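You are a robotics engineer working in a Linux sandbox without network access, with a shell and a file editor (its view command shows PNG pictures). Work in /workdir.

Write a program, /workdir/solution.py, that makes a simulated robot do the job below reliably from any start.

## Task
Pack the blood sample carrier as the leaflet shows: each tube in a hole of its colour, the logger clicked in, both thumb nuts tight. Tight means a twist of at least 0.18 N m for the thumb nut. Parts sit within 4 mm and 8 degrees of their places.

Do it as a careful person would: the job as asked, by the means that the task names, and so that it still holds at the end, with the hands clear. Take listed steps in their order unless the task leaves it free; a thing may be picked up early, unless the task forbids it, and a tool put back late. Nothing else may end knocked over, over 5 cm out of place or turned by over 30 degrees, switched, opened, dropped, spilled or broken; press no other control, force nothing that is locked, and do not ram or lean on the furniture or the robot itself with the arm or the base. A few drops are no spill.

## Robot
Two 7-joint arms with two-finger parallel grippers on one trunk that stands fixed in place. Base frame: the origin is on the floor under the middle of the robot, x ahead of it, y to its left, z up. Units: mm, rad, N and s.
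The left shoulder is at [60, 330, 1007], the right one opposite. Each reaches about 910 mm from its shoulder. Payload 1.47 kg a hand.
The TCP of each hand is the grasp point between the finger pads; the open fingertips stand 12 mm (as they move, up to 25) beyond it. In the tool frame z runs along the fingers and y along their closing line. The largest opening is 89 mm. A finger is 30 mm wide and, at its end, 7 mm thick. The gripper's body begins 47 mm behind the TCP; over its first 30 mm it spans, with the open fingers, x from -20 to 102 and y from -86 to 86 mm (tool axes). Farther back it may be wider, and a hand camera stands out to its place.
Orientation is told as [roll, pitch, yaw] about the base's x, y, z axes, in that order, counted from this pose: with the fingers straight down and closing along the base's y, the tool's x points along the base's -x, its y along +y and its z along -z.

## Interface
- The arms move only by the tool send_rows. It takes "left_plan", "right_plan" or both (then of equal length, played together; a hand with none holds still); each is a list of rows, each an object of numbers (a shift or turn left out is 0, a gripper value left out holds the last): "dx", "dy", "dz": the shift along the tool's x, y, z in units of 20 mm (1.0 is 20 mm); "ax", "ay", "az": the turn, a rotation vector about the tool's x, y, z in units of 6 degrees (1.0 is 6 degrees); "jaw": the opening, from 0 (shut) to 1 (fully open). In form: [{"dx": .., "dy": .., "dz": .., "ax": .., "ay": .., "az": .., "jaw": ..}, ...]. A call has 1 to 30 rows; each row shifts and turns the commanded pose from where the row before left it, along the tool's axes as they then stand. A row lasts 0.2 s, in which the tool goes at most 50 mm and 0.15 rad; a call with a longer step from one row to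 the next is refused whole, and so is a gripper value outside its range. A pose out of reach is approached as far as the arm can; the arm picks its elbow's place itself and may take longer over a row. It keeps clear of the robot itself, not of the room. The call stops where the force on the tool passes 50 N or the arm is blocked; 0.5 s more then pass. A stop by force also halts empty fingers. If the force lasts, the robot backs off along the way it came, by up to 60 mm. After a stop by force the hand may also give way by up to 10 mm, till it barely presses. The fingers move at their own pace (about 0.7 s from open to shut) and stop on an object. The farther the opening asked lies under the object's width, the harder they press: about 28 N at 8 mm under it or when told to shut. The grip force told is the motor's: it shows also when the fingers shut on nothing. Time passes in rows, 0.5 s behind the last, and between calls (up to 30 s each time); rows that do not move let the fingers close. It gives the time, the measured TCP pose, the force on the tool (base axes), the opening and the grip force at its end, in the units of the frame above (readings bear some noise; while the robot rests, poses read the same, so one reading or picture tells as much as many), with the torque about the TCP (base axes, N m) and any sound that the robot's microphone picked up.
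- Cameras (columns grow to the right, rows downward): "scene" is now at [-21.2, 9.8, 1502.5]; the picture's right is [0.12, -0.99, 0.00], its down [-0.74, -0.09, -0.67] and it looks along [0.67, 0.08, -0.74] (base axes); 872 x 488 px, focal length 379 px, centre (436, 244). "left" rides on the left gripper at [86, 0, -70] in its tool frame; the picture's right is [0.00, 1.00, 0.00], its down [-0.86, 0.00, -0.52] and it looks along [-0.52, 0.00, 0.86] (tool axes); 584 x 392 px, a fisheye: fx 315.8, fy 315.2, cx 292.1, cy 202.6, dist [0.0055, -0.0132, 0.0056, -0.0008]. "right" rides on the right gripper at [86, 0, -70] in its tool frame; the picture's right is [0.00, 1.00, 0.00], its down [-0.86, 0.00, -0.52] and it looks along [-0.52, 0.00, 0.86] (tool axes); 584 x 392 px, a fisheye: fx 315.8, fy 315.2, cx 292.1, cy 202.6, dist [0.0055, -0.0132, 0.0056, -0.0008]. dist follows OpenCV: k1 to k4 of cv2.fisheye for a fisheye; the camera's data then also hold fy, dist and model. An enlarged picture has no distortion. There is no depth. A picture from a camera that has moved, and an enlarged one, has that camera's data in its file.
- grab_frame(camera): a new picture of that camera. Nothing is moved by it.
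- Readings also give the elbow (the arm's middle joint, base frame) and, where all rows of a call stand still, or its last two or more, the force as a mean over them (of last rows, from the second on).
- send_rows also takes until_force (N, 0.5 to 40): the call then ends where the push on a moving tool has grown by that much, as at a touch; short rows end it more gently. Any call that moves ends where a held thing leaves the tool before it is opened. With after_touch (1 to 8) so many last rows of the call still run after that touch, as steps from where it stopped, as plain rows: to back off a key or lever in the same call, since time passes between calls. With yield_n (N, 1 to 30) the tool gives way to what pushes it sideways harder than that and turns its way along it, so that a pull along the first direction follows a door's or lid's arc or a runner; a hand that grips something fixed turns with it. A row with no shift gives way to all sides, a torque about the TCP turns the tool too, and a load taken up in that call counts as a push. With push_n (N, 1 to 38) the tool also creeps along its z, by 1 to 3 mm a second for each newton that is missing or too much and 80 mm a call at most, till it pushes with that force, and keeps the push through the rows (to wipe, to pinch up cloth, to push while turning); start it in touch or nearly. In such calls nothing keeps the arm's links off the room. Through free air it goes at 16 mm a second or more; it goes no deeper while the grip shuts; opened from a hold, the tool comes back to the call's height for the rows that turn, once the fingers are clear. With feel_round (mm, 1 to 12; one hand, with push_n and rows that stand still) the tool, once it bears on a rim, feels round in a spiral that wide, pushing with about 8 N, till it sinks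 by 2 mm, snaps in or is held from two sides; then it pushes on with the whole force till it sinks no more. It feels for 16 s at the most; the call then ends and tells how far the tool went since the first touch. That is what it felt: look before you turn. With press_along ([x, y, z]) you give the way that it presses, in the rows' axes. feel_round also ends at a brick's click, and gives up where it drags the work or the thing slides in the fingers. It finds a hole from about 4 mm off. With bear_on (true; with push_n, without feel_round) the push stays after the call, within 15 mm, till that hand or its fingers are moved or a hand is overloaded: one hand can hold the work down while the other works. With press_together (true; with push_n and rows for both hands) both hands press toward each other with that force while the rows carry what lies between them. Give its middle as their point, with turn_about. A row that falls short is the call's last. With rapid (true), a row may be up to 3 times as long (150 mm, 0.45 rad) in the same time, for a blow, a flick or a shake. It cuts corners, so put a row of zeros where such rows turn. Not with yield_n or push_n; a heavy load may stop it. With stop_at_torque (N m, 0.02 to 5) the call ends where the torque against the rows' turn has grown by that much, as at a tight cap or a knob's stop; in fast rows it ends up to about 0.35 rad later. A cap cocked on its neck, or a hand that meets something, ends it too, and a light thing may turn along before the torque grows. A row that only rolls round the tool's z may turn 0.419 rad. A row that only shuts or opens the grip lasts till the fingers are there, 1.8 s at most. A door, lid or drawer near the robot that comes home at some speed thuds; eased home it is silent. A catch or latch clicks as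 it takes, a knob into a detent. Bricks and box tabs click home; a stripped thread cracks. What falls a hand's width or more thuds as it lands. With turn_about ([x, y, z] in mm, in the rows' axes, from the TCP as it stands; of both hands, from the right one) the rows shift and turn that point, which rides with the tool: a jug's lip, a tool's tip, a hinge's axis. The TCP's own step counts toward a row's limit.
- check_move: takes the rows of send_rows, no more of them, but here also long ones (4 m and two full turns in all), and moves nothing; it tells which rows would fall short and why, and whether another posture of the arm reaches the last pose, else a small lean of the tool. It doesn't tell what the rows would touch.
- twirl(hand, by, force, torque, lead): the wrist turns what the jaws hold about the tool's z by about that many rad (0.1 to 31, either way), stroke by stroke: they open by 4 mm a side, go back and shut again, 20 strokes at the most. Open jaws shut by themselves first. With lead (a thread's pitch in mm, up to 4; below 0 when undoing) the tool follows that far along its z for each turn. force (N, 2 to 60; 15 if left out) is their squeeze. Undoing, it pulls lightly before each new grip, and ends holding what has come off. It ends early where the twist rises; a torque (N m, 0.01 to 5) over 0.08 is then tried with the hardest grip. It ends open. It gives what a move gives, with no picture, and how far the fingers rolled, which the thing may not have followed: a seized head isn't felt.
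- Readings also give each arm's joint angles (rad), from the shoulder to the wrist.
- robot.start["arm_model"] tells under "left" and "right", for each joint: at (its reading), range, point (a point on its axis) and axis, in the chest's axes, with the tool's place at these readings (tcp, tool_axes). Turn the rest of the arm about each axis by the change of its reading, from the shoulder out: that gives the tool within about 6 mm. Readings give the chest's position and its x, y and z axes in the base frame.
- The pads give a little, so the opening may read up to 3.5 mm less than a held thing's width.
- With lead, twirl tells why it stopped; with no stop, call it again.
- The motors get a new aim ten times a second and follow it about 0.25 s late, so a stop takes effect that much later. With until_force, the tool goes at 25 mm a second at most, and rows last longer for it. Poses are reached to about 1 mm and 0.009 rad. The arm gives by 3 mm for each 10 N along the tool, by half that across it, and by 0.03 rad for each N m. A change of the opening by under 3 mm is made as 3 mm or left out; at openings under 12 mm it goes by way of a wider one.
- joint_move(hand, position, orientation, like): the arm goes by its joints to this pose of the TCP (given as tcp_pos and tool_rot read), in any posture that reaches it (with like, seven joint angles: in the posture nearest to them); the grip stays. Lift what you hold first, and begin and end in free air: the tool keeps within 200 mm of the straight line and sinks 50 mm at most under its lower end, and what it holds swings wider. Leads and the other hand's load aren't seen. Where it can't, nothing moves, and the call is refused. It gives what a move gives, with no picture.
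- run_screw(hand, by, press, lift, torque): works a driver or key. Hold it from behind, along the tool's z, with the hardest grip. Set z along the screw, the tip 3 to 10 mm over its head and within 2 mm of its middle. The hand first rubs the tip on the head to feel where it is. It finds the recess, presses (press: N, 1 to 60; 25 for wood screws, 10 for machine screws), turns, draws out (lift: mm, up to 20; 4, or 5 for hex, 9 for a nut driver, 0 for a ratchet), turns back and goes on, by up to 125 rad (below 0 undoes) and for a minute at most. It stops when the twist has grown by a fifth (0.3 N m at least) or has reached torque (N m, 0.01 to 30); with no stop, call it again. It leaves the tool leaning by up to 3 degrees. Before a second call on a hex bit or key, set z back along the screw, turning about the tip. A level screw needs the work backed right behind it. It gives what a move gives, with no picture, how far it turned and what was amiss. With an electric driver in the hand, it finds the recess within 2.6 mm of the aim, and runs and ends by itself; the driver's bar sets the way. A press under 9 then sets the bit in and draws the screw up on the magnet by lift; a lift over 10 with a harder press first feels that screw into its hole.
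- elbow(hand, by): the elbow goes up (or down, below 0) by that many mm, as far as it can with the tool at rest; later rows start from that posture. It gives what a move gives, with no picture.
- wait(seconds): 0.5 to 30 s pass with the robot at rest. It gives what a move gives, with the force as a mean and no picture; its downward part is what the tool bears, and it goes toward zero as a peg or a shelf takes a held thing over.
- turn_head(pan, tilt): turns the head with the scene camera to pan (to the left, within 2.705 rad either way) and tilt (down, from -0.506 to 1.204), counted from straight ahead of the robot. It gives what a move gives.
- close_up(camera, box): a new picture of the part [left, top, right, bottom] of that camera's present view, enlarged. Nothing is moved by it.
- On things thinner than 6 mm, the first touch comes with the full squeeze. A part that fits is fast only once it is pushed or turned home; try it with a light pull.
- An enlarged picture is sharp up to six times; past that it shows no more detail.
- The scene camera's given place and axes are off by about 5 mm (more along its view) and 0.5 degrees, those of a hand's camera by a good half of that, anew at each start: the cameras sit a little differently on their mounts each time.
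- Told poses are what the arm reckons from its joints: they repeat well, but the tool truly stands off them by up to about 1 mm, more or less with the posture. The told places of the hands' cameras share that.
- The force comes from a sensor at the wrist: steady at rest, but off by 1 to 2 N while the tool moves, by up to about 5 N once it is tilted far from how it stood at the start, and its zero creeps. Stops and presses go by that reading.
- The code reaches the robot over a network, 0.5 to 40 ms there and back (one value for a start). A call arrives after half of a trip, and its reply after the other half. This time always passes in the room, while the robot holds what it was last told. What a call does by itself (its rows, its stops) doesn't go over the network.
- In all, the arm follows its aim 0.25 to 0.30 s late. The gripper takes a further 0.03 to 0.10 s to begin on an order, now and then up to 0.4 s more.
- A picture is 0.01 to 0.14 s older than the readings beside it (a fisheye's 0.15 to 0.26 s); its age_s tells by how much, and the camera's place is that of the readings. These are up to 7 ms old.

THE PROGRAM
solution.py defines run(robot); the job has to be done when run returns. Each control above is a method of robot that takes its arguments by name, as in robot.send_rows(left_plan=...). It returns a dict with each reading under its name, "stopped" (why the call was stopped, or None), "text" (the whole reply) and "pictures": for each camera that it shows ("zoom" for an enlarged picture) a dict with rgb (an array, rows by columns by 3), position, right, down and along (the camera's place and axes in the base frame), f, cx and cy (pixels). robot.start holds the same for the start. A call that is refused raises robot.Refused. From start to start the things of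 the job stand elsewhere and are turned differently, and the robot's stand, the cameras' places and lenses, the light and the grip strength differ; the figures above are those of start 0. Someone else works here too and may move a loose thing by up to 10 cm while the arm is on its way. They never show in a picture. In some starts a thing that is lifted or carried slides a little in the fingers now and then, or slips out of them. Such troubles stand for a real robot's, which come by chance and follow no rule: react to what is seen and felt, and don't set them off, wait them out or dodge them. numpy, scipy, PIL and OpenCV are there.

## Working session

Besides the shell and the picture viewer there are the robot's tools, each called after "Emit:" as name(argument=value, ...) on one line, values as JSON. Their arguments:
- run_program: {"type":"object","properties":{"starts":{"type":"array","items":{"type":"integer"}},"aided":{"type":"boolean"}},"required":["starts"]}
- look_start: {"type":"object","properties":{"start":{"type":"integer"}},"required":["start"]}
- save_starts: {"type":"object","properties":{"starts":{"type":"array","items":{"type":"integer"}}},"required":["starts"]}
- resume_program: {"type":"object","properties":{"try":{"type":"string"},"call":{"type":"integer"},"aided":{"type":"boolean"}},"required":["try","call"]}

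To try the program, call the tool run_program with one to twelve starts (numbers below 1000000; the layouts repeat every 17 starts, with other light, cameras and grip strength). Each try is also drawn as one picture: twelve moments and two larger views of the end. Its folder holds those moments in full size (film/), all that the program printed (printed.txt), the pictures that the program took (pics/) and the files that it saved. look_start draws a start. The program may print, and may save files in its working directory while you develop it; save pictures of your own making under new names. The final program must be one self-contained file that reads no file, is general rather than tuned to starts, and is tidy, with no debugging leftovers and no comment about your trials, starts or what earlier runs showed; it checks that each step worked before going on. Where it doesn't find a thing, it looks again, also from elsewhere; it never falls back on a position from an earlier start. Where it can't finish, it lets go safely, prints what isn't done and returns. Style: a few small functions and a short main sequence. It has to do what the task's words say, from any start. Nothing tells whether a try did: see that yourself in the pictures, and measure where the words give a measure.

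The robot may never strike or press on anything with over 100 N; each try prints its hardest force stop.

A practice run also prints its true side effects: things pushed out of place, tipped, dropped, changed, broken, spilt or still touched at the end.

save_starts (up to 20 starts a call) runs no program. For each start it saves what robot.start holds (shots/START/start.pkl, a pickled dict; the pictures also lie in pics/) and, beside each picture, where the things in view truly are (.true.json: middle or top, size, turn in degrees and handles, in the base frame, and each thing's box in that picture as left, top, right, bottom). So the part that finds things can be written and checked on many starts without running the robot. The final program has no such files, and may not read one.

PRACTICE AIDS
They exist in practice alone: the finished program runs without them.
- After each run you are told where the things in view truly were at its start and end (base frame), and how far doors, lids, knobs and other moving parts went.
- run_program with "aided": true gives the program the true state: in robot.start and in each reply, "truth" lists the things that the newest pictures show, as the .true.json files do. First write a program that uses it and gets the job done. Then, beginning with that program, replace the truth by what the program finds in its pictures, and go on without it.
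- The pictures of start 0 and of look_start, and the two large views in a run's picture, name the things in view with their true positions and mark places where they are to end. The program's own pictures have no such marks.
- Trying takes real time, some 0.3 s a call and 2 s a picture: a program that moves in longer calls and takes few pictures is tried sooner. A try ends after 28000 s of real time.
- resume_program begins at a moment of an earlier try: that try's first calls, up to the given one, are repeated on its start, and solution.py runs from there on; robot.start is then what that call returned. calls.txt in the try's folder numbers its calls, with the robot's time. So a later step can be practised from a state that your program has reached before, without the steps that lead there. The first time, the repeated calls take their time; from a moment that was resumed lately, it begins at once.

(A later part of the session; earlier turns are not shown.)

Emit:
run_program(starts=[180,181,182,183,184,185,186,187,188,189,190,191])

```text
start 180: the program ran to its end; ended at 1253 s after 798 calls; force stops 0; side effects: none; picture: runs/067_start180/film.png
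truly, at the start (base frame, mm): sample carrier middle [719.0, -93.0, 803.0], turned -102.0 degrees; white tube rack middle [603.0, 176.0, 761.0], turned 111.0 degrees; carrier lid middle [691.0, -330.0, 796.0], turned 23.0 degrees; purple sample tube middle [715.0, 143.0, 788.0], turned -100.0 degrees; purple sample tube middle [745.0, 97.0, 788.0], turned -100.0 degrees; red sample tube middle [729.0, 222.0, 788.0], turned -50.0 degrees; red sample tube middle [759.0, 175.0, 788.0], turned -50.0 degrees; yellow sample tube middle [707.0, 103.0, 788.0], turned -125.0 degrees; yellow sample tube middle [766.0, 215.0, 788.0], turned -125.0 degrees; green sample tube middle [722.0, 182.0, 788.0], turned -75.0 degrees; green sample tube middle [752.0, 136.0, 788.0], turned -75.0 degrees; cool pack middle [626.0, -497.0, 784.0], turned -174.0 degrees; cool pack middle [550.0, -161.0, 784.0], turned -17.0 degrees; temperature logger middle [597.0, 52.0, 782.0], turned -91.0 degrees; thumb nut middle [603.0, -71.0, 749.0], turned -164.0 degrees; thumb nut middle [540.0, 63.0, 749.0], turned -166.0 degrees
truly, at the end (base frame, mm): sample carrier middle [717.0, -95.0, 803.0], turned -102.0 degrees; white tube rack middle [695.0, -91.0, 773.0], turned -101.0 degrees; carrier lid middle [718.0, -95.0, 822.0], turned 79.0 degrees; purple sample tube middle [691.0, -42.0, 802.0], turned -140.0 degrees; purple sample tube middle [719.0, -47.0, 802.0], turned -110.0 degrees; red sample tube middle [713.0, -78.0, 802.0], turned -35.0 degrees; red sample tube middle [685.0, -73.0, 802.0], turned -56.0 degrees; yellow sample tube middle [706.0, -109.0, 802.0], turned -77.0 degrees; yellow sample tube middle [679.0, -104.0, 802.0], turned -138.0 degrees; green sample tube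 middle [699.0, -141.0, 802.0], turned -85.0 degrees; green sample tube middle [672.0, -136.0, 802.0], turned -80.0 degrees; cool pack middle [741.0, -153.0, 796.0], turned -102.0 degrees; cool pack middle [762.0, -50.0, 796.0], turned -102.0 degrees; temperature logger middle [750.0, -102.0, 794.0], turned -101.0 degrees; thumb nut middle [698.0, -187.0, 860.0], turned 157.0 degrees; thumb nut middle [736.0, -3.0, 860.0], turned -175.0 degrees
The carrier is packed.

start 181: the program ran to its end; ended at 1167 s after 721 calls; force stops 0; side effects: none; picture: runs/067_start181/film.png
truly, at the start (base frame, mm): sample carrier middle [675.0, -106.0, 803.0], turned -89.0 degrees; white tube rack middle [579.0, 150.0, 761.0], turned -92.0 degrees; carrier lid middle [650.0, -356.0, 796.0], turned 91.0 degrees; purple sample tube middle [667.0, 135.0, 788.0], turned -82.0 degrees; purple sample tube middle [710.0, 101.0, 788.0], turned -82.0 degrees; red sample tube middle [656.0, 214.0, 788.0], turned -32.0 degrees; red sample tube middle [700.0, 180.0, 788.0], turned -32.0 degrees; yellow sample tube middle [673.0, 95.0, 788.0], turned -107.0 degrees; yellow sample tube middle [694.0, 220.0, 788.0], turned -107.0 degrees; green sample tube middle [662.0, 175.0, 788.0], turned -57.0 degrees; green sample tube middle [705.0, 140.0, 788.0], turned -57.0 degrees; cool pack middle [544.0, -237.0, 784.0], turned 116.0 degrees; cool pack middle [545.0, -478.0, 784.0], turned -90.0 degrees; temperature logger middle [558.0, -3.0, 782.0], turned -91.0 degrees; thumb nut middle [566.0, -59.0, 749.0], turned 85.0 degrees; thumb nut middle [531.0, -324.0, 749.0], turned -67.0 degrees
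truly, at the end (base frame, mm): sample carrier middle [674.0, -106.0, 803.0], turned -89.0 degrees; white tube rack middle [652.0, -106.0, 773.0], turned -88.0 degrees; carrier lid middle [675.0, -105.0, 822.0], turned 91.0 degrees; purple sample tube middle [637.0, -59.0, 802.0], turned -49.0 degrees; purple sample tube middle [665.0, -58.0, 802.0], turned -140.0 degrees; red sample tube middle [666.0, -89.0, 802.0], turned -112.0 degrees; red sample tube middle [637.0, -90.0, 802.0], turned -82.0 degrees; yellow sample tube middle [667.0, -121.0, 802.0], turned -46.0 degrees; yellow sample tube middle [639.0, -122.0, 802.0], turned -173.0 degrees; green sample tube middle [668.0, -153.0, 802.0], turned 5.0 degrees; green sample tube middle [640.0, -154.0, 802.0], turned -59.0 degrees; cool pack middle [710.0, -157.0, 796.0], turned 91.0 degrees; cool pack middle [707.0, -51.0, 796.0], turned -89.0 degrees; temperature logger middle [708.0, -105.0, 794.0], turned -89.0 degrees; thumb nut middle [676.0, -200.0, 860.0], turned 23.0 degrees; thumb nut middle [672.0, -12.0, 860.0], turned -72.0 degrees
Trouble (put on the lid): stopped in row 5 (right hand): the held thing left the tool; the commanded pose is now the measured one
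The carrier is packed.

start 182: the program ran to its end; ended at 1061 s after 673 calls; force stops 0; side effects: none; picture: runs/067_start182/film.png
truly, at the start (base frame, mm): sample carrier middle [660.0, 27.0, 803.0], turned -91.0 degrees; white tube rack middle [549.0, 295.0, 761.0], turned -91.0 degrees; carrier lid middle [753.0, -288.0, 796.0], turned 148.0 degrees; purple sample tube middle [661.0, 255.0, 788.0], turned -79.0 degrees; purple sample tube middle [706.0, 222.0, 788.0], turned -79.0 degrees; red sample tube middle [646.0, 333.0, 788.0], turned -29.0 degrees; red sample tube middle [691.0, 301.0, 788.0], turned -29.0 degrees; yellow sample tube middle [669.0, 215.0, 788.0], turned -104.0 degrees; yellow sample tube middle [684.0, 340.0, 788.0], turned -104.0 degrees; green sample tube middle [654.0, 294.0, 788.0], turned -54.0 degrees; green sample tube middle [699.0, 262.0, 788.0], turned -54.0 degrees; cool pack middle [797.0, 126.0, 784.0], turned -96.0 degrees; cool pack middle [546.0, -140.0, 784.0], turned -140.0 degrees; temperature logger middle [563.0, 147.0, 782.0], turned -75.0 degrees; thumb nut middle [522.0, -245.0, 749.0], turned -57.0 degrees; thumb nut middle [550.0, 59.0, 749.0], turned -142.0 degrees
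truly, at the end (base frame, mm): sample carrier middle [658.0, 28.0, 803.0], turned -90.0 degrees; white tube rack middle [636.0, 29.0, 773.0], turned -90.0 degrees; carrier lid middle [659.0, 28.0, 822.0], turned 90.0 degrees; purple sample tube middle [650.0, 77.0, 802.0], turned -110.0 degrees; purple sample tube middle [622.0, 77.0, 802.0], turned -83.0 degrees; red sample tube middle [621.0, 44.0, 802.0], turned -2.0 degrees; red sample tube middle [650.0, 45.0, 802.0], turned -121.0 degrees; yellow sample tube middle [621.0, 12.0, 802.0], turned -106.0 degrees; yellow sample tube middle [650.0, 13.0, 802.0], turned 166.0 degrees; green sample tube middle [650.0, -19.0, 802.0], turned -140.0 degrees; green sample tube middle [621.0, -20.0, 802.0], turned -54.0 degrees; cool pack middle [693.0, -25.0, 796.0], turned -91.0 degrees; cool pack middle [693.0, 80.0, 796.0], turned -90.0 degrees; temperature logger middle [692.0, 28.0, 794.0], turned -90.0 degrees; thumb nut middle [659.0, 122.0, 860.0], turned -59.0 degrees; thumb nut middle [658.0, -66.0, 860.0], turned 128.0 degrees
The carrier is packed.

start 183: the program ran to its end; ended at 1092 s after 700 calls; force stops 0; side effects: none; picture: runs/067_start183/film.png
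truly, at the start (base frame, mm): sample carrier middle [697.0, -50.0, 803.0], turned 116.0 degrees; white tube rack middle [575.0, 196.0, 761.0], turned 107.0 degrees; carrier lid middle [747.0, -318.0, 796.0], turned -94.0 degrees; purple sample tube middle [690.0, 187.0, 788.0], turned -76.0 degrees; purple sample tube middle [737.0, 157.0, 788.0], turned -76.0 degrees; red sample tube middle [671.0, 264.0, 788.0], turned -26.0 degrees; red sample tube middle [717.0, 235.0, 788.0], turned -26.0 degrees; yellow sample tube middle [700.0, 148.0, 788.0], turned -101.0 degrees; yellow sample tube middle [707.0, 273.0, 788.0], turned -101.0 degrees; green sample tube middle [680.0, 225.0, 788.0], turned -51.0 degrees; green sample tube middle [727.0, 196.0, 788.0], turned -51.0 degrees; cool pack middle [540.0, -243.0, 784.0], turned 121.0 degrees; cool pack middle [626.0, -403.0, 784.0], turned 9.0 degrees; temperature logger middle [556.0, 7.0, 782.0], turned -113.0 degrees; thumb nut middle [530.0, 82.0, 749.0], turned 65.0 degrees; thumb nut middle [624.0, -222.0, 749.0], turned 103.0 degrees
truly, at the end (base frame, mm): sample carrier middle [697.0, -50.0, 803.0], turned 116.0 degrees; white tube rack middle [717.0, -41.0, 773.0], turned 115.0 degrees; carrier lid middle [698.0, -50.0, 822.0], turned -64.0 degrees; purple sample tube middle [750.0, -78.0, 802.0], turned -82.0 degrees; purple sample tube middle [725.0, -90.0, 802.0], turned -138.0 degrees; red sample tube middle [711.0, -61.0, 802.0], turned -90.0 degrees; red sample tube middle [736.0, -49.0, 802.0], turned -23.0 degrees; yellow sample tube middle [722.0, -20.0, 802.0], turned -110.0 degrees; yellow sample tube middle [697.0, -32.0, 802.0], turned -167.0 degrees; green sample tube middle [684.0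, -4.0, 802.0], turned -115.0 degrees; green sample tube middle [709.0, 9.0, 802.0], turned -19.0 degrees; cool pack middle [690.0, -113.0, 796.0], turned 116.0 degrees; cool pack middle [644.0, -17.0, 796.0], turned 116.0 degrees; temperature logger middle [666.0, -65.0, 794.0], turned 115.0 degrees; thumb nut middle [656.0, 35.0, 860.0], turned 32.0 degrees; thumb nut middle [737.0, -135.0, 860.0], turned 98.0 degrees
The carrier is packed.

start 184: the program ran to its end; ended at 1214 s after 785 calls; force stops 0; side effects: none; picture: runs/067_start184/film.png
truly, at the start (base frame, mm): sample carrier middle [675.0, 87.0, 803.0], turned -92.0 degrees; white tube rack middle [640.0, 327.0, 761.0], turned 63.0 degrees; carrier lid middle [663.0, -157.0, 796.0], turned -88.0 degrees; purple sample tube middle [741.0, 307.0, 788.0], turned -92.0 degrees; purple sample tube middle [777.0, 265.0, 788.0], turned -92.0 degrees; red sample tube middle [744.0, 387.0, 788.0], turned -42.0 degrees; red sample tube middle [780.0, 345.0, 788.0], turned -42.0 degrees; yellow sample tube middle [739.0, 267.0, 788.0], turned -117.0 degrees; yellow sample tube middle [782.0, 385.0, 788.0], turned -117.0 degrees; green sample tube middle [742.0, 347.0, 788.0], turned -67.0 degrees; green sample tube middle [779.0, 305.0, 788.0], turned -67.0 degrees; cool pack middle [549.0, -16.0, 784.0], turned -153.0 degrees; cool pack middle [547.0, -123.0, 784.0], turned 106.0 degrees; temperature logger middle [525.0, 61.0, 782.0], turned -111.0 degrees; thumb nut middle [781.0, 113.0, 749.0], turned -143.0 degrees; thumb nut middle [607.0, -311.0, 749.0], turned 23.0 degrees
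truly, at the end (base frame, mm): sample carrier middle [674.0, 87.0, 803.0], turned -93.0 degrees; white tube rack middle [652.0, 87.0, 773.0], turned -93.0 degrees; carrier lid middle [674.0, 87.0, 822.0], turned -93.0 degrees; purple sample tube middle [668.0, 134.0, 802.0], turned -65.0 degrees; purple sample tube middle [640.0, 136.0, 802.0], turned -93.0 degrees; red sample tube middle [667.0, 103.0, 802.0], turned -135.0 degrees; red sample tube middle [638.0, 104.0, 802.0], turned -50.0 degrees; yellow sample tube middle [665.0, 71.0, 802.0], turned 153.0 degrees; yellow sample tube middle [637.0, 71.0, 802.0], turned -114.0 degrees; green sample tube middle [663.0, 39.0, 802.0], turned -162.0 degrees; green sample tube middle [635.0, 39.0, 802.0], turned -71.0 degrees; cool pack middle [712.0, 138.0, 796.0], turned -93.0 degrees; cool pack middle [706.0, 32.0, 796.0], turned 87.0 degrees; temperature logger middle [708.0, 85.0, 794.0], turned -93.0 degrees; thumb nut middle [679.0, 180.0, 860.0], turned 118.0 degrees; thumb nut middle [669.0, -7.0, 860.0], turned 12.0 degrees
Trouble (put in a red tube): stopped in row 5 (left hand): the held thing left the tool; the commanded pose is now the measured one
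Trouble (put in a green tube): stopped in row 5 (left hand): the held thing left the tool; the commanded pose is now the measured one
The carrier is packed.

start 185: the program ran to its end; ended at 1234 s after 779 calls; force stops 0; side effects: none; picture: runs/067_start185/film.png
truly, at the start (base frame, mm): sample carrier middle [730.0, -60.0, 803.0], turned -107.0 degrees; white tube rack middle [609.0, 286.0, 761.0], turned 86.0 degrees; carrier lid middle [753.0, -349.0, 796.0], turned 170.0 degrees; purple sample tube middle [722.0, 214.0, 788.0], turned -69.0 degrees; purple sample tube middle [772.0, 190.0, 788.0], turned -69.0 degrees; red sample tube middle [693.0, 288.0, 788.0], turned -19.0 degrees; red sample tube middle [743.0, 265.0, 788.0], turned -19.0 degrees; yellow sample tube middle [736.0, 176.0, 788.0], turned -94.0 degrees; yellow sample tube middle [728.0, 302.0, 788.0], turned -94.0 degrees; green sample tube middle [707.0, 251.0, 788.0], turned -44.0 degrees; green sample tube middle [757.0, 227.0, 788.0], turned -44.0 degrees; cool pack middle [589.0, -105.0, 784.0], turned -29.0 degrees; cool pack middle [589.0, -229.0, 784.0], turned -106.0 degrees; temperature logger middle [530.0, 76.0, 782.0], turned -108.0 degrees; thumb nut middle [588.0, -341.0, 749.0], turned 1.0 degrees; thumb nut middle [550.0, -160.0, 749.0], turned -3.0 degrees
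truly, at the end (base frame, mm): sample carrier middle [729.0, -60.0, 803.0], turned -108.0 degrees; white tube rack middle [708.0, -54.0, 773.0], turned -108.0 degrees; carrier lid middle [729.0, -60.0, 822.0], turned -108.0 degrees; purple sample tube middle [710.0, -3.0, 802.0], turned -59.0 degrees; purple sample tube middle [736.0, -12.0, 802.0], turned -117.0 degrees; red sample tube middle [727.0, -42.0, 802.0], turned -41.0 degrees; red sample tube middle [699.0, -34.0, 802.0], turned -42.0 degrees; yellow sample tube middle [690.0, -65.0, 802.0], turned -105.0 degrees; yellow sample tube middle [717.0, -73.0, 802.0], turned -110.0 degrees; green sample tube middle [680.0, -95.0, 802.0], turned -63.0 degrees; green sample tube middle [707.0, -103.0, 802.0], turned -63.0 degrees; cool pack middle [746.0, -122.0, 796.0], turned -108.0 degrees; cool pack middle [778.0, -20.0, 796.0], turned -108.0 degrees; temperature logger middle [762.0, -71.0, 794.0], turned -107.0 degrees; thumb nut middle [701.0, -150.0, 860.0], turned -24.0 degrees; thumb nut middle [758.0, 29.0, 860.0], turned 6.0 degrees
The carrier is packed.

start 186: the program ran to its end; ended at 1141 s after 755 calls; force stops 0; side effects: none; picture: runs/067_start186/film.png
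truly, at the start (base frame, mm): sample carrier middle [725.0, 94.0, 803.0], turned -99.0 degrees; white tube rack middle [564.0, 338.0, 761.0], turned 72.0 degrees; carrier lid middle [757.0, -190.0, 796.0], turned 89.0 degrees; purple sample tube middle [695.0, 312.0, 788.0], turned -97.0 degrees; purple sample tube middle [728.0, 268.0, 788.0], turned -97.0 degrees; red sample tube middle [705.0, 392.0, 788.0], turned -47.0 degrees; red sample tube middle [738.0, 348.0, 788.0], turned -47.0 degrees; yellow sample tube middle [691.0, 273.0, 788.0], turned -122.0 degrees; yellow sample tube middle [742.0, 387.0, 788.0], turned -122.0 degrees; green sample tube middle [700.0, 352.0, 788.0], turned -72.0 degrees; green sample tube middle [733.0, 308.0, 788.0], turned -72.0 degrees; cool pack middle [562.0, -13.0, 784.0], turned -15.0 degrees; cool pack middle [655.0, -86.0, 784.0], turned 119.0 degrees; temperature logger middle [579.0, 186.0, 782.0], turned -83.0 degrees; thumb nut middle [548.0, 113.0, 749.0], turned -22.0 degrees; thumb nut middle [570.0, -306.0, 749.0], turned 85.0 degrees
truly, at the end (base frame, mm): sample carrier middle [723.0, 94.0, 803.0], turned -100.0 degrees; white tube rack middle [702.0, 97.0, 773.0], turned -99.0 degrees; carrier lid middle [724.0, 93.0, 822.0], turned 80.0 degrees; purple sample tube middle [695.0, 147.0, 802.0], turned -105.0 degrees; purple sample tube middle [723.0, 142.0, 802.0], turned -76.0 degrees; red sample tube middle [718.0, 110.0, 802.0], turned -54.0 degrees; red sample tube middle [691.0, 115.0, 802.0], turned -54.0 degrees; yellow sample tube middle [712.0, 79.0, 802.0], turned -126.0 degrees; yellow sample tube middle [685.0, 83.0, 802.0], turned -130.0 degrees; green sample tube middle [680.0,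 52.0, 802.0], turned -73.0 degrees; green sample tube middle [708.0, 47.0, 802.0], turned -73.0 degrees; cool pack middle [766.0, 139.0, 796.0], turned 81.0 degrees; cool pack middle [748.0, 35.0, 796.0], turned 80.0 degrees; temperature logger middle [757.0, 88.0, 794.0], turned -100.0 degrees; thumb nut middle [739.0, 186.0, 860.0], turned -35.0 degrees; thumb nut middle [708.0, 1.0, 860.0], turned 78.0 degrees
Trouble (put on a thumb nut): the thumb nut is not where it was
The carrier is packed.

start 187: the program ran to its end; ended at 1366 s after 823 calls; force stops 0; side effects: none; picture: runs/067_start187/film.png
truly, at the start (base frame, mm): sample carrier middle [732.0, 102.0, 803.0], turned -106.0 degrees; white tube rack middle [687.0, 485.0, 761.0], turned 174.0 degrees; carrier lid middle [676.0, -179.0, 796.0], turned -95.0 degrees; purple sample tube middle [694.0, 307.0, 788.0], turned -89.0 degrees; purple sample tube middle [732.0, 268.0, 788.0], turned -89.0 degrees; red sample tube middle [692.0, 387.0, 788.0], turned -39.0 degrees; red sample tube middle [731.0, 348.0, 788.0], turned -39.0 degrees; yellow sample tube middle [694.0, 267.0, 788.0], turned -114.0 degrees; yellow sample tube middle [730.0, 388.0, 788.0], turned -114.0 degrees; green sample tube middle [693.0, 347.0, 788.0], turned -64.0 degrees; green sample tube middle [732.0, 308.0, 788.0], turned -64.0 degrees; cool pack middle [790.0, -83.0, 784.0], turned -69.0 degrees; cool pack middle [561.0, -113.0, 784.0], turned 114.0 degrees; temperature logger middle [578.0, 92.0, 782.0], turned -103.0 degrees; thumb nut middle [541.0, -240.0, 749.0], turned 73.0 degrees; thumb nut middle [526.0, 134.0, 749.0], turned -121.0 degrees
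truly, at the end (base frame, mm): sample carrier middle [730.0, 103.0, 803.0], turned -107.0 degrees; white tube rack middle [709.0, 110.0, 773.0], turned -107.0 degrees; carrier lid middle [730.0, 103.0, 822.0], turned -107.0 degrees; purple sample tube middle [710.0, 161.0, 802.0], turned -103.0 degrees; purple sample tube middle [736.0, 152.0, 802.0], turned -75.0 degrees; red sample tube middle [700.0, 130.0, 802.0], turned -59.0 degrees; red sample tube middle [727.0, 121.0, 802.0], turned 6.0 degrees; yellow sample tube middle [690.0, 99.0, 802.0], turned -126.0 degrees; yellow sample tube middle [718.0, 91.0, 802.0], turned -127.0 degrees; green sample tube middle [682.0, 68.0, 802.0], turned -84.0 degrees; green sample tube middle [709.0, 60.0, 802.0], turned -87.0 degrees; cool pack middle [748.0, 43.0, 796.0], turned -107.0 degrees; cool pack middle [779.0, 144.0, 796.0], turned 73.0 degrees; temperature logger middle [763.0, 93.0, 794.0], turned -106.0 degrees; thumb nut middle [703.0, 13.0, 860.0], turned 116.0 degrees; thumb nut middle [758.0, 193.0, 860.0], turned -138.0 degrees
The carrier is packed.

start 188: the program ran to its end; ended at 1219 s after 772 calls; force stops 0; side effects: none; picture: runs/067_start188/film.png
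truly, at the start (base frame, mm): sample carrier middle [702.0, -89.0, 803.0], turned -95.0 degrees; white tube rack middle [598.0, 179.0, 761.0], turned -78.0 degrees; carrier lid middle [691.0, -401.0, 796.0], turned 109.0 degrees; purple sample tube middle [685.0, 120.0, 788.0], turned -90.0 degrees; purple sample tube middle [723.0, 80.0, 788.0], turned -90.0 degrees; red sample tube middle [685.0, 200.0, 788.0], turned -40.0 degrees; red sample tube middle [723.0, 160.0, 788.0], turned -40.0 degrees; yellow sample tube middle [685.0, 80.0, 788.0], turned -115.0 degrees; yellow sample tube middle [723.0, 200.0, 788.0], turned -115.0 degrees; green sample tube middle [685.0, 160.0, 788.0], turned -65.0 degrees; green sample tube middle [723.0, 120.0, 788.0], turned -65.0 degrees; cool pack middle [562.0, -198.0, 784.0], turned -48.0 degrees; cool pack middle [555.0, -361.0, 784.0], turned 107.0 degrees; temperature logger middle [618.0, 59.0, 782.0], turned -79.0 degrees; thumb nut middle [797.0, 109.0, 749.0], turned 133.0 degrees; thumb nut middle [585.0, 2.0, 749.0], turned -46.0 degrees
truly, at the end (base frame, mm): sample carrier middle [701.0, -89.0, 803.0], turned -94.0 degrees; white tube rack middle [680.0, -87.0, 773.0], turned -94.0 degrees; carrier lid middle [702.0, -89.0, 822.0], turned 86.0 degrees; purple sample tube middle [669.0, -38.0, 802.0], turned -93.0 degrees; purple sample tube middle [697.0, -41.0, 802.0], turned -92.0 degrees; red sample tube middle [695.0, -72.0, 802.0], turned -10.0 degrees; red sample tube middle [667.0, -70.0, 802.0], turned -51.0 degrees; yellow sample tube middle [692.0, -104.0, 802.0], turned -60.0 degrees; yellow sample tube middle [665.0, -103.0, 802.0], turned -95.0 degrees; green sample tube middle [690.0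, -136.0, 802.0], turned -11.0 degrees; green sample tube middle [662.0, -134.0, 802.0], turned -74.0 degrees; cool pack middle [740.0, -39.0, 796.0], turned -94.0 degrees; cool pack middle [731.0, -145.0, 796.0], turned 86.0 degrees; temperature logger middle [735.0, -91.0, 794.0], turned -96.0 degrees; thumb nut middle [694.0, -182.0, 860.0], turned 69.0 degrees; thumb nut middle [709.0, 5.0, 860.0], turned -54.0 degrees
Trouble (put on a thumb nut): the carrier is not where it was
The carrier is packed.

start 189: the program ran to its end; ended at 1160 s after 758 calls; force stops 0; side effects: none; picture: runs/067_start189/film.png
truly, at the start (base frame, mm): sample carrier middle [696.0, 58.0, 803.0], turned 3.0 degrees; white tube rack middle [576.0, 285.0, 761.0], turned -90.0 degrees; carrier lid middle [724.0, -228.0, 796.0], turned -109.0 degrees; purple sample tube middle [663.0, 355.0, 788.0], turned -105.0 degrees; purple sample tube middle [689.0, 306.0, 788.0], turned -105.0 degrees; red sample tube middle [684.0, 432.0, 788.0], turned -55.0 degrees; red sample tube middle [710.0, 384.0, 788.0], turned -55.0 degrees; yellow sample tube middle [652.0, 317.0, 788.0], turned -130.0 degrees; yellow sample tube middle [720.0, 422.0, 788.0], turned -130.0 degrees; green sample tube middle [673.0, 394.0, 788.0], turned -80.0 degrees; green sample tube middle [699.0, 345.0, 788.0], turned -80.0 degrees; cool pack middle [530.0, -28.0, 784.0], turned 107.0 degrees; cool pack middle [573.0, -277.0, 784.0], turned -120.0 degrees; temperature logger middle [675.0, 196.0, 782.0], turned -126.0 degrees; thumb nut middle [548.0, 151.0, 749.0], turned 126.0 degrees; thumb nut middle [547.0, -111.0, 749.0], turned 96.0 degrees
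truly, at the end (base frame, mm): sample carrier middle [694.0, 63.0, 803.0], turned 3.0 degrees; white tube rack middle [695.0, 41.0, 773.0], turned 3.0 degrees; carrier lid middle [695.0, 63.0, 822.0], turned -177.0 degrees; purple sample tube middle [646.0, 53.0, 802.0], turned -134.0 degrees; purple sample tube middle [648.0, 25.0, 802.0], turned 167.0 degrees; red sample tube middle [679.0, 54.0, 802.0], turned -52.0 degrees; red sample tube middle [680.0, 27.0, 802.0], turned -54.0 degrees; yellow sample tube middle [710.0, 56.0, 802.0], turned -128.0 degrees; yellow sample tube middle [712.0, 28.0, 802.0], turned -134.0 degrees; green sample tube middle [743.0, 30.0, 802.0], turned -81.0 degrees; green sample tube middle [743.0, 57.0, 802.0], turned -79.0 degrees; cool pack middle [640.0, 94.0, 796.0], turned 3.0 degrees; cool pack middle [746.0, 100.0, 796.0], turned -177.0 degrees; temperature logger middle [692.0, 97.0, 794.0], turned 3.0 degrees; thumb nut middle [788.0, 68.0, 860.0], turned 42.0 degrees; thumb nut middle [600.0, 58.0, 860.0], turned 73.0 degrees
Trouble (put on a thumb nut): the thumb nut does not show in its seat
The carrier is packed.

start 190: the program ran to its end; ended at 1074 s after 686 calls; force stops 0; side effects: none; picture: runs/067_start190/film.png
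truly, at the start (base frame, mm): sample carrier middle [714.0, 9.0, 803.0], turned -95.0 degrees; white tube rack middle [594.0, 365.0, 761.0], turned 112.0 degrees; carrier lid middle [743.0, -261.0, 796.0], turned -100.0 degrees; purple sample tube middle [703.0, 248.0, 788.0], turned -79.0 degrees; purple sample tube middle [747.0, 216.0, 788.0], turned -79.0 degrees; red sample tube middle [688.0, 327.0, 788.0], turned -29.0 degrees; red sample tube middle [733.0, 294.0, 788.0], turned -29.0 degrees; yellow sample tube middle [710.0, 209.0, 788.0], turned -104.0 degrees; yellow sample tube middle [725.0, 334.0, 788.0], turned -104.0 degrees; green sample tube middle [695.0, 287.0, 788.0], turned -54.0 degrees; green sample tube middle [740.0, 255.0, 788.0], turned -54.0 degrees; cool pack middle [568.0, -166.0, 784.0], turned 115.0 degrees; cool pack middle [586.0, -380.0, 784.0], turned -68.0 degrees; temperature logger middle [636.0, 182.0, 782.0], turned -91.0 degrees; thumb nut middle [595.0, 65.0, 749.0], turned 9.0 degrees; thumb nut middle [585.0, 4.0, 749.0], turned 53.0 degrees
truly, at the end (base frame, mm): sample carrier middle [714.0, 8.0, 803.0], turned -95.0 degrees; white tube rack middle [691.0, 11.0, 773.0], turned -95.0 degrees; carrier lid middle [715.0, 8.0, 822.0], turned -95.0 degrees; purple sample tube middle [682.0, 60.0, 802.0], turned -86.0 degrees; purple sample tube middle [710.0, 58.0, 802.0], turned -146.0 degrees; red sample tube middle [706.0, 25.0, 802.0], turned -35.0 degrees; red sample tube middle [679.0, 28.0, 802.0], turned -30.0 degrees; yellow sample tube middle [676.0, -4.0, 802.0], turned -112.0 degrees; yellow sample tube middle [704.0, -6.0, 802.0], turned -113.0 degrees; green sample tube middle [701.0, -38.0, 802.0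], turned -58.0 degrees; green sample tube middle [673.0, -36.0, 802.0], turned -62.0 degrees; cool pack middle [753.0, 58.0, 796.0], turned 85.0 degrees; cool pack middle [744.0, -47.0, 796.0], turned -95.0 degrees; temperature logger middle [748.0, 5.0, 794.0], turned -96.0 degrees; thumb nut middle [705.0, -85.0, 860.0], turned -27.0 degrees; thumb nut middle [723.0, 102.0, 860.0], turned 82.0 degrees
The carrier is packed.

start 191: the program ran to its end; ended at 1202 s after 749 calls; force stops 0; side effects: none; picture: runs/067_start191/film.png
truly, at the start (base frame, mm): sample carrier middle [665.0, -26.0, 803.0], turned -84.0 degrees; white tube rack middle [551.0, 216.0, 761.0], turned 82.0 degrees; carrier lid middle [676.0, -331.0, 796.0], turned 95.0 degrees; purple sample tube middle [718.0, 261.0, 788.0], turned -115.0 degrees; purple sample tube middle [735.0, 208.0, 788.0], turned -115.0 degrees; red sample tube middle [752.0, 333.0, 788.0], turned -65.0 degrees; red sample tube middle [769.0, 281.0, 788.0], turned -65.0 degrees; yellow sample tube middle [701.0, 225.0, 788.0], turned -140.0 degrees; yellow sample tube middle [786.0, 317.0, 788.0], turned -140.0 degrees; green sample tube middle [735.0, 297.0, 788.0], turned -90.0 degrees; green sample tube middle [752.0, 245.0, 788.0], turned -90.0 degrees; cool pack middle [543.0, -398.0, 784.0], turned 125.0 degrees; cool pack middle [537.0, -251.0, 784.0], turned -178.0 degrees; temperature logger middle [527.0, 38.0, 782.0], turned -93.0 degrees; thumb nut middle [561.0, -185.0, 749.0], turned -64.0 degrees; thumb nut middle [787.0, 84.0, 749.0], turned -7.0 degrees
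truly, at the end (base frame, mm): sample carrier middle [664.0, -26.0, 803.0], turned -85.0 degrees; white tube rack middle [642.0, -28.0, 773.0], turned -85.0 degrees; carrier lid middle [665.0, -26.0, 822.0], turned 95.0 degrees; purple sample tube middle [652.0, 21.0, 802.0], turned -140.0 degrees; purple sample tube middle [623.0, 18.0, 802.0], turned -82.0 degrees; red sample tube middle [655.0, -11.0, 802.0], turned -121.0 degrees; red sample tube middle [626.0, -13.0, 802.0], turned -20.0 degrees; yellow sample tube middle [629.0, -46.0, 802.0], turned -129.0 degrees; yellow sample tube middle [658.0, -43.0, 802.0], turned 139.0 degrees; green sample tube middle [661.0, -74.0, 802.0], turned -175.0 degrees; green sample tube middle [633.0, -78.0, 802.0], turned -85.0 degrees; cool pack middle [694.0, 30.0, 796.0], turned 95.0 degrees; cool pack middle [704.0, -75.0, 796.0], turned 95.0 degrees; temperature logger middle [698.0, -23.0, 794.0], turned -85.0 degrees; thumb nut middle [656.0, 68.0, 860.0], turned -58.0 degrees; thumb nut middle [673.0, -119.0, 860.0], turned -60.0 degrees
Trouble (put in the rack): stopped in row 5 (left hand): the held thing left the tool; the commanded pose is now the measured one
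The carrier is packed.
```

```bash
cd /workdir && ls && ls runs | tail -30 && cat build.sh && wc -l src/*.py && awk 'length>120 {print FILENAME": "FNR": "$0}' src/a_vision.py src/b_arm.py src/c_job.py
```

```text
base.py
build.sh
carr.pkl
crop.py
dev.py
dropt.py
ed.py
fitdev.py
g1.py
g2.py
g3.py
handview.py
kin.py
lay.png
lay.py
lay.txt
log.txt
m.png
m2.png
mont.py
p3a.txt
p3b.txt
pics
rep.sh
resume.py
runs
shots
solution.py
spy.txt
src
src_v1
src_v2
src_v3
src_v4
src_v5
src_v6
start0
strip.py
061_start166
061_start167
062_start158
063_start157
064_start157
065_start165
066_start168
066_start169
066_start170
066_start171
066_start172
066_start173
066_start174
066_start175
066_start176
066_start177
066_start178
066_start179
067_start180
067_start181
067_start182
067_start183
067_start184
067_start185
067_start186
067_start187
067_start188
067_start189
067_start190
067_start191
cd /workdir; if [ "$1" = final ]; then python3 strip.py; else cat src/a_vision.py src/b_arm.py src/c_job.py src/z_debug.py > solution.py; fi; [ "$1" = test ] && cat src/y_test.py >> solution.py; true
   359 src/a_vision.py
   237 src/b_arm.py
   636 src/c_job.py
    22 src/col.py
    11 src/dbg.py
    32 src/ld.py
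   184 src/phys.py
    97 src/plan0.py
    18 src/plan1.py
    27 src/plan2.py
    49 src/plan3.py
    26 src/plan4.py
    11 src/showbad.py
     8 src/stats.py
    15 src/t2.py
    25 src/t3.py
    13 src/t4.py
    33 src/t_sits.py
    28 src/t_sits2.py
    23 src/t_spot.py
    30 src/y_test.py
    86 src/z_debug.py
  1970 total
src/a_vision.py: 355:             fits = [fit([picture], pose, kind.outlines, others=others) for match, pose in matches if match > overlap - 0.1]
src/c_job.py: 103:             there = [support > 0.6 and apart(pose, thing.pose) < 6 for pose, support, visible, _ in fits if visible > 0.6]
src/c_job.py: 169:             for picture in views: log("review", fits[picture][1], fits[picture][0], old, pic=picture, draw=[(fits[picture][0], kind)])
src/c_job.py: 276:     log("==", kind.name, arm.name, move.cost, "width", grip.width, "lean", np.degrees(np.arccos(-grip.pose[2, 2])), "drop", move.drop, np.array(arm.read("joint angles")))
src/c_job.py: 327:         log("    gap", (arm.pose() @ held)[:3, 3] - goal[:3, 3], turn_of(arm.pose() @ held @ inv(goal)), arm.read("ft_force"))
```

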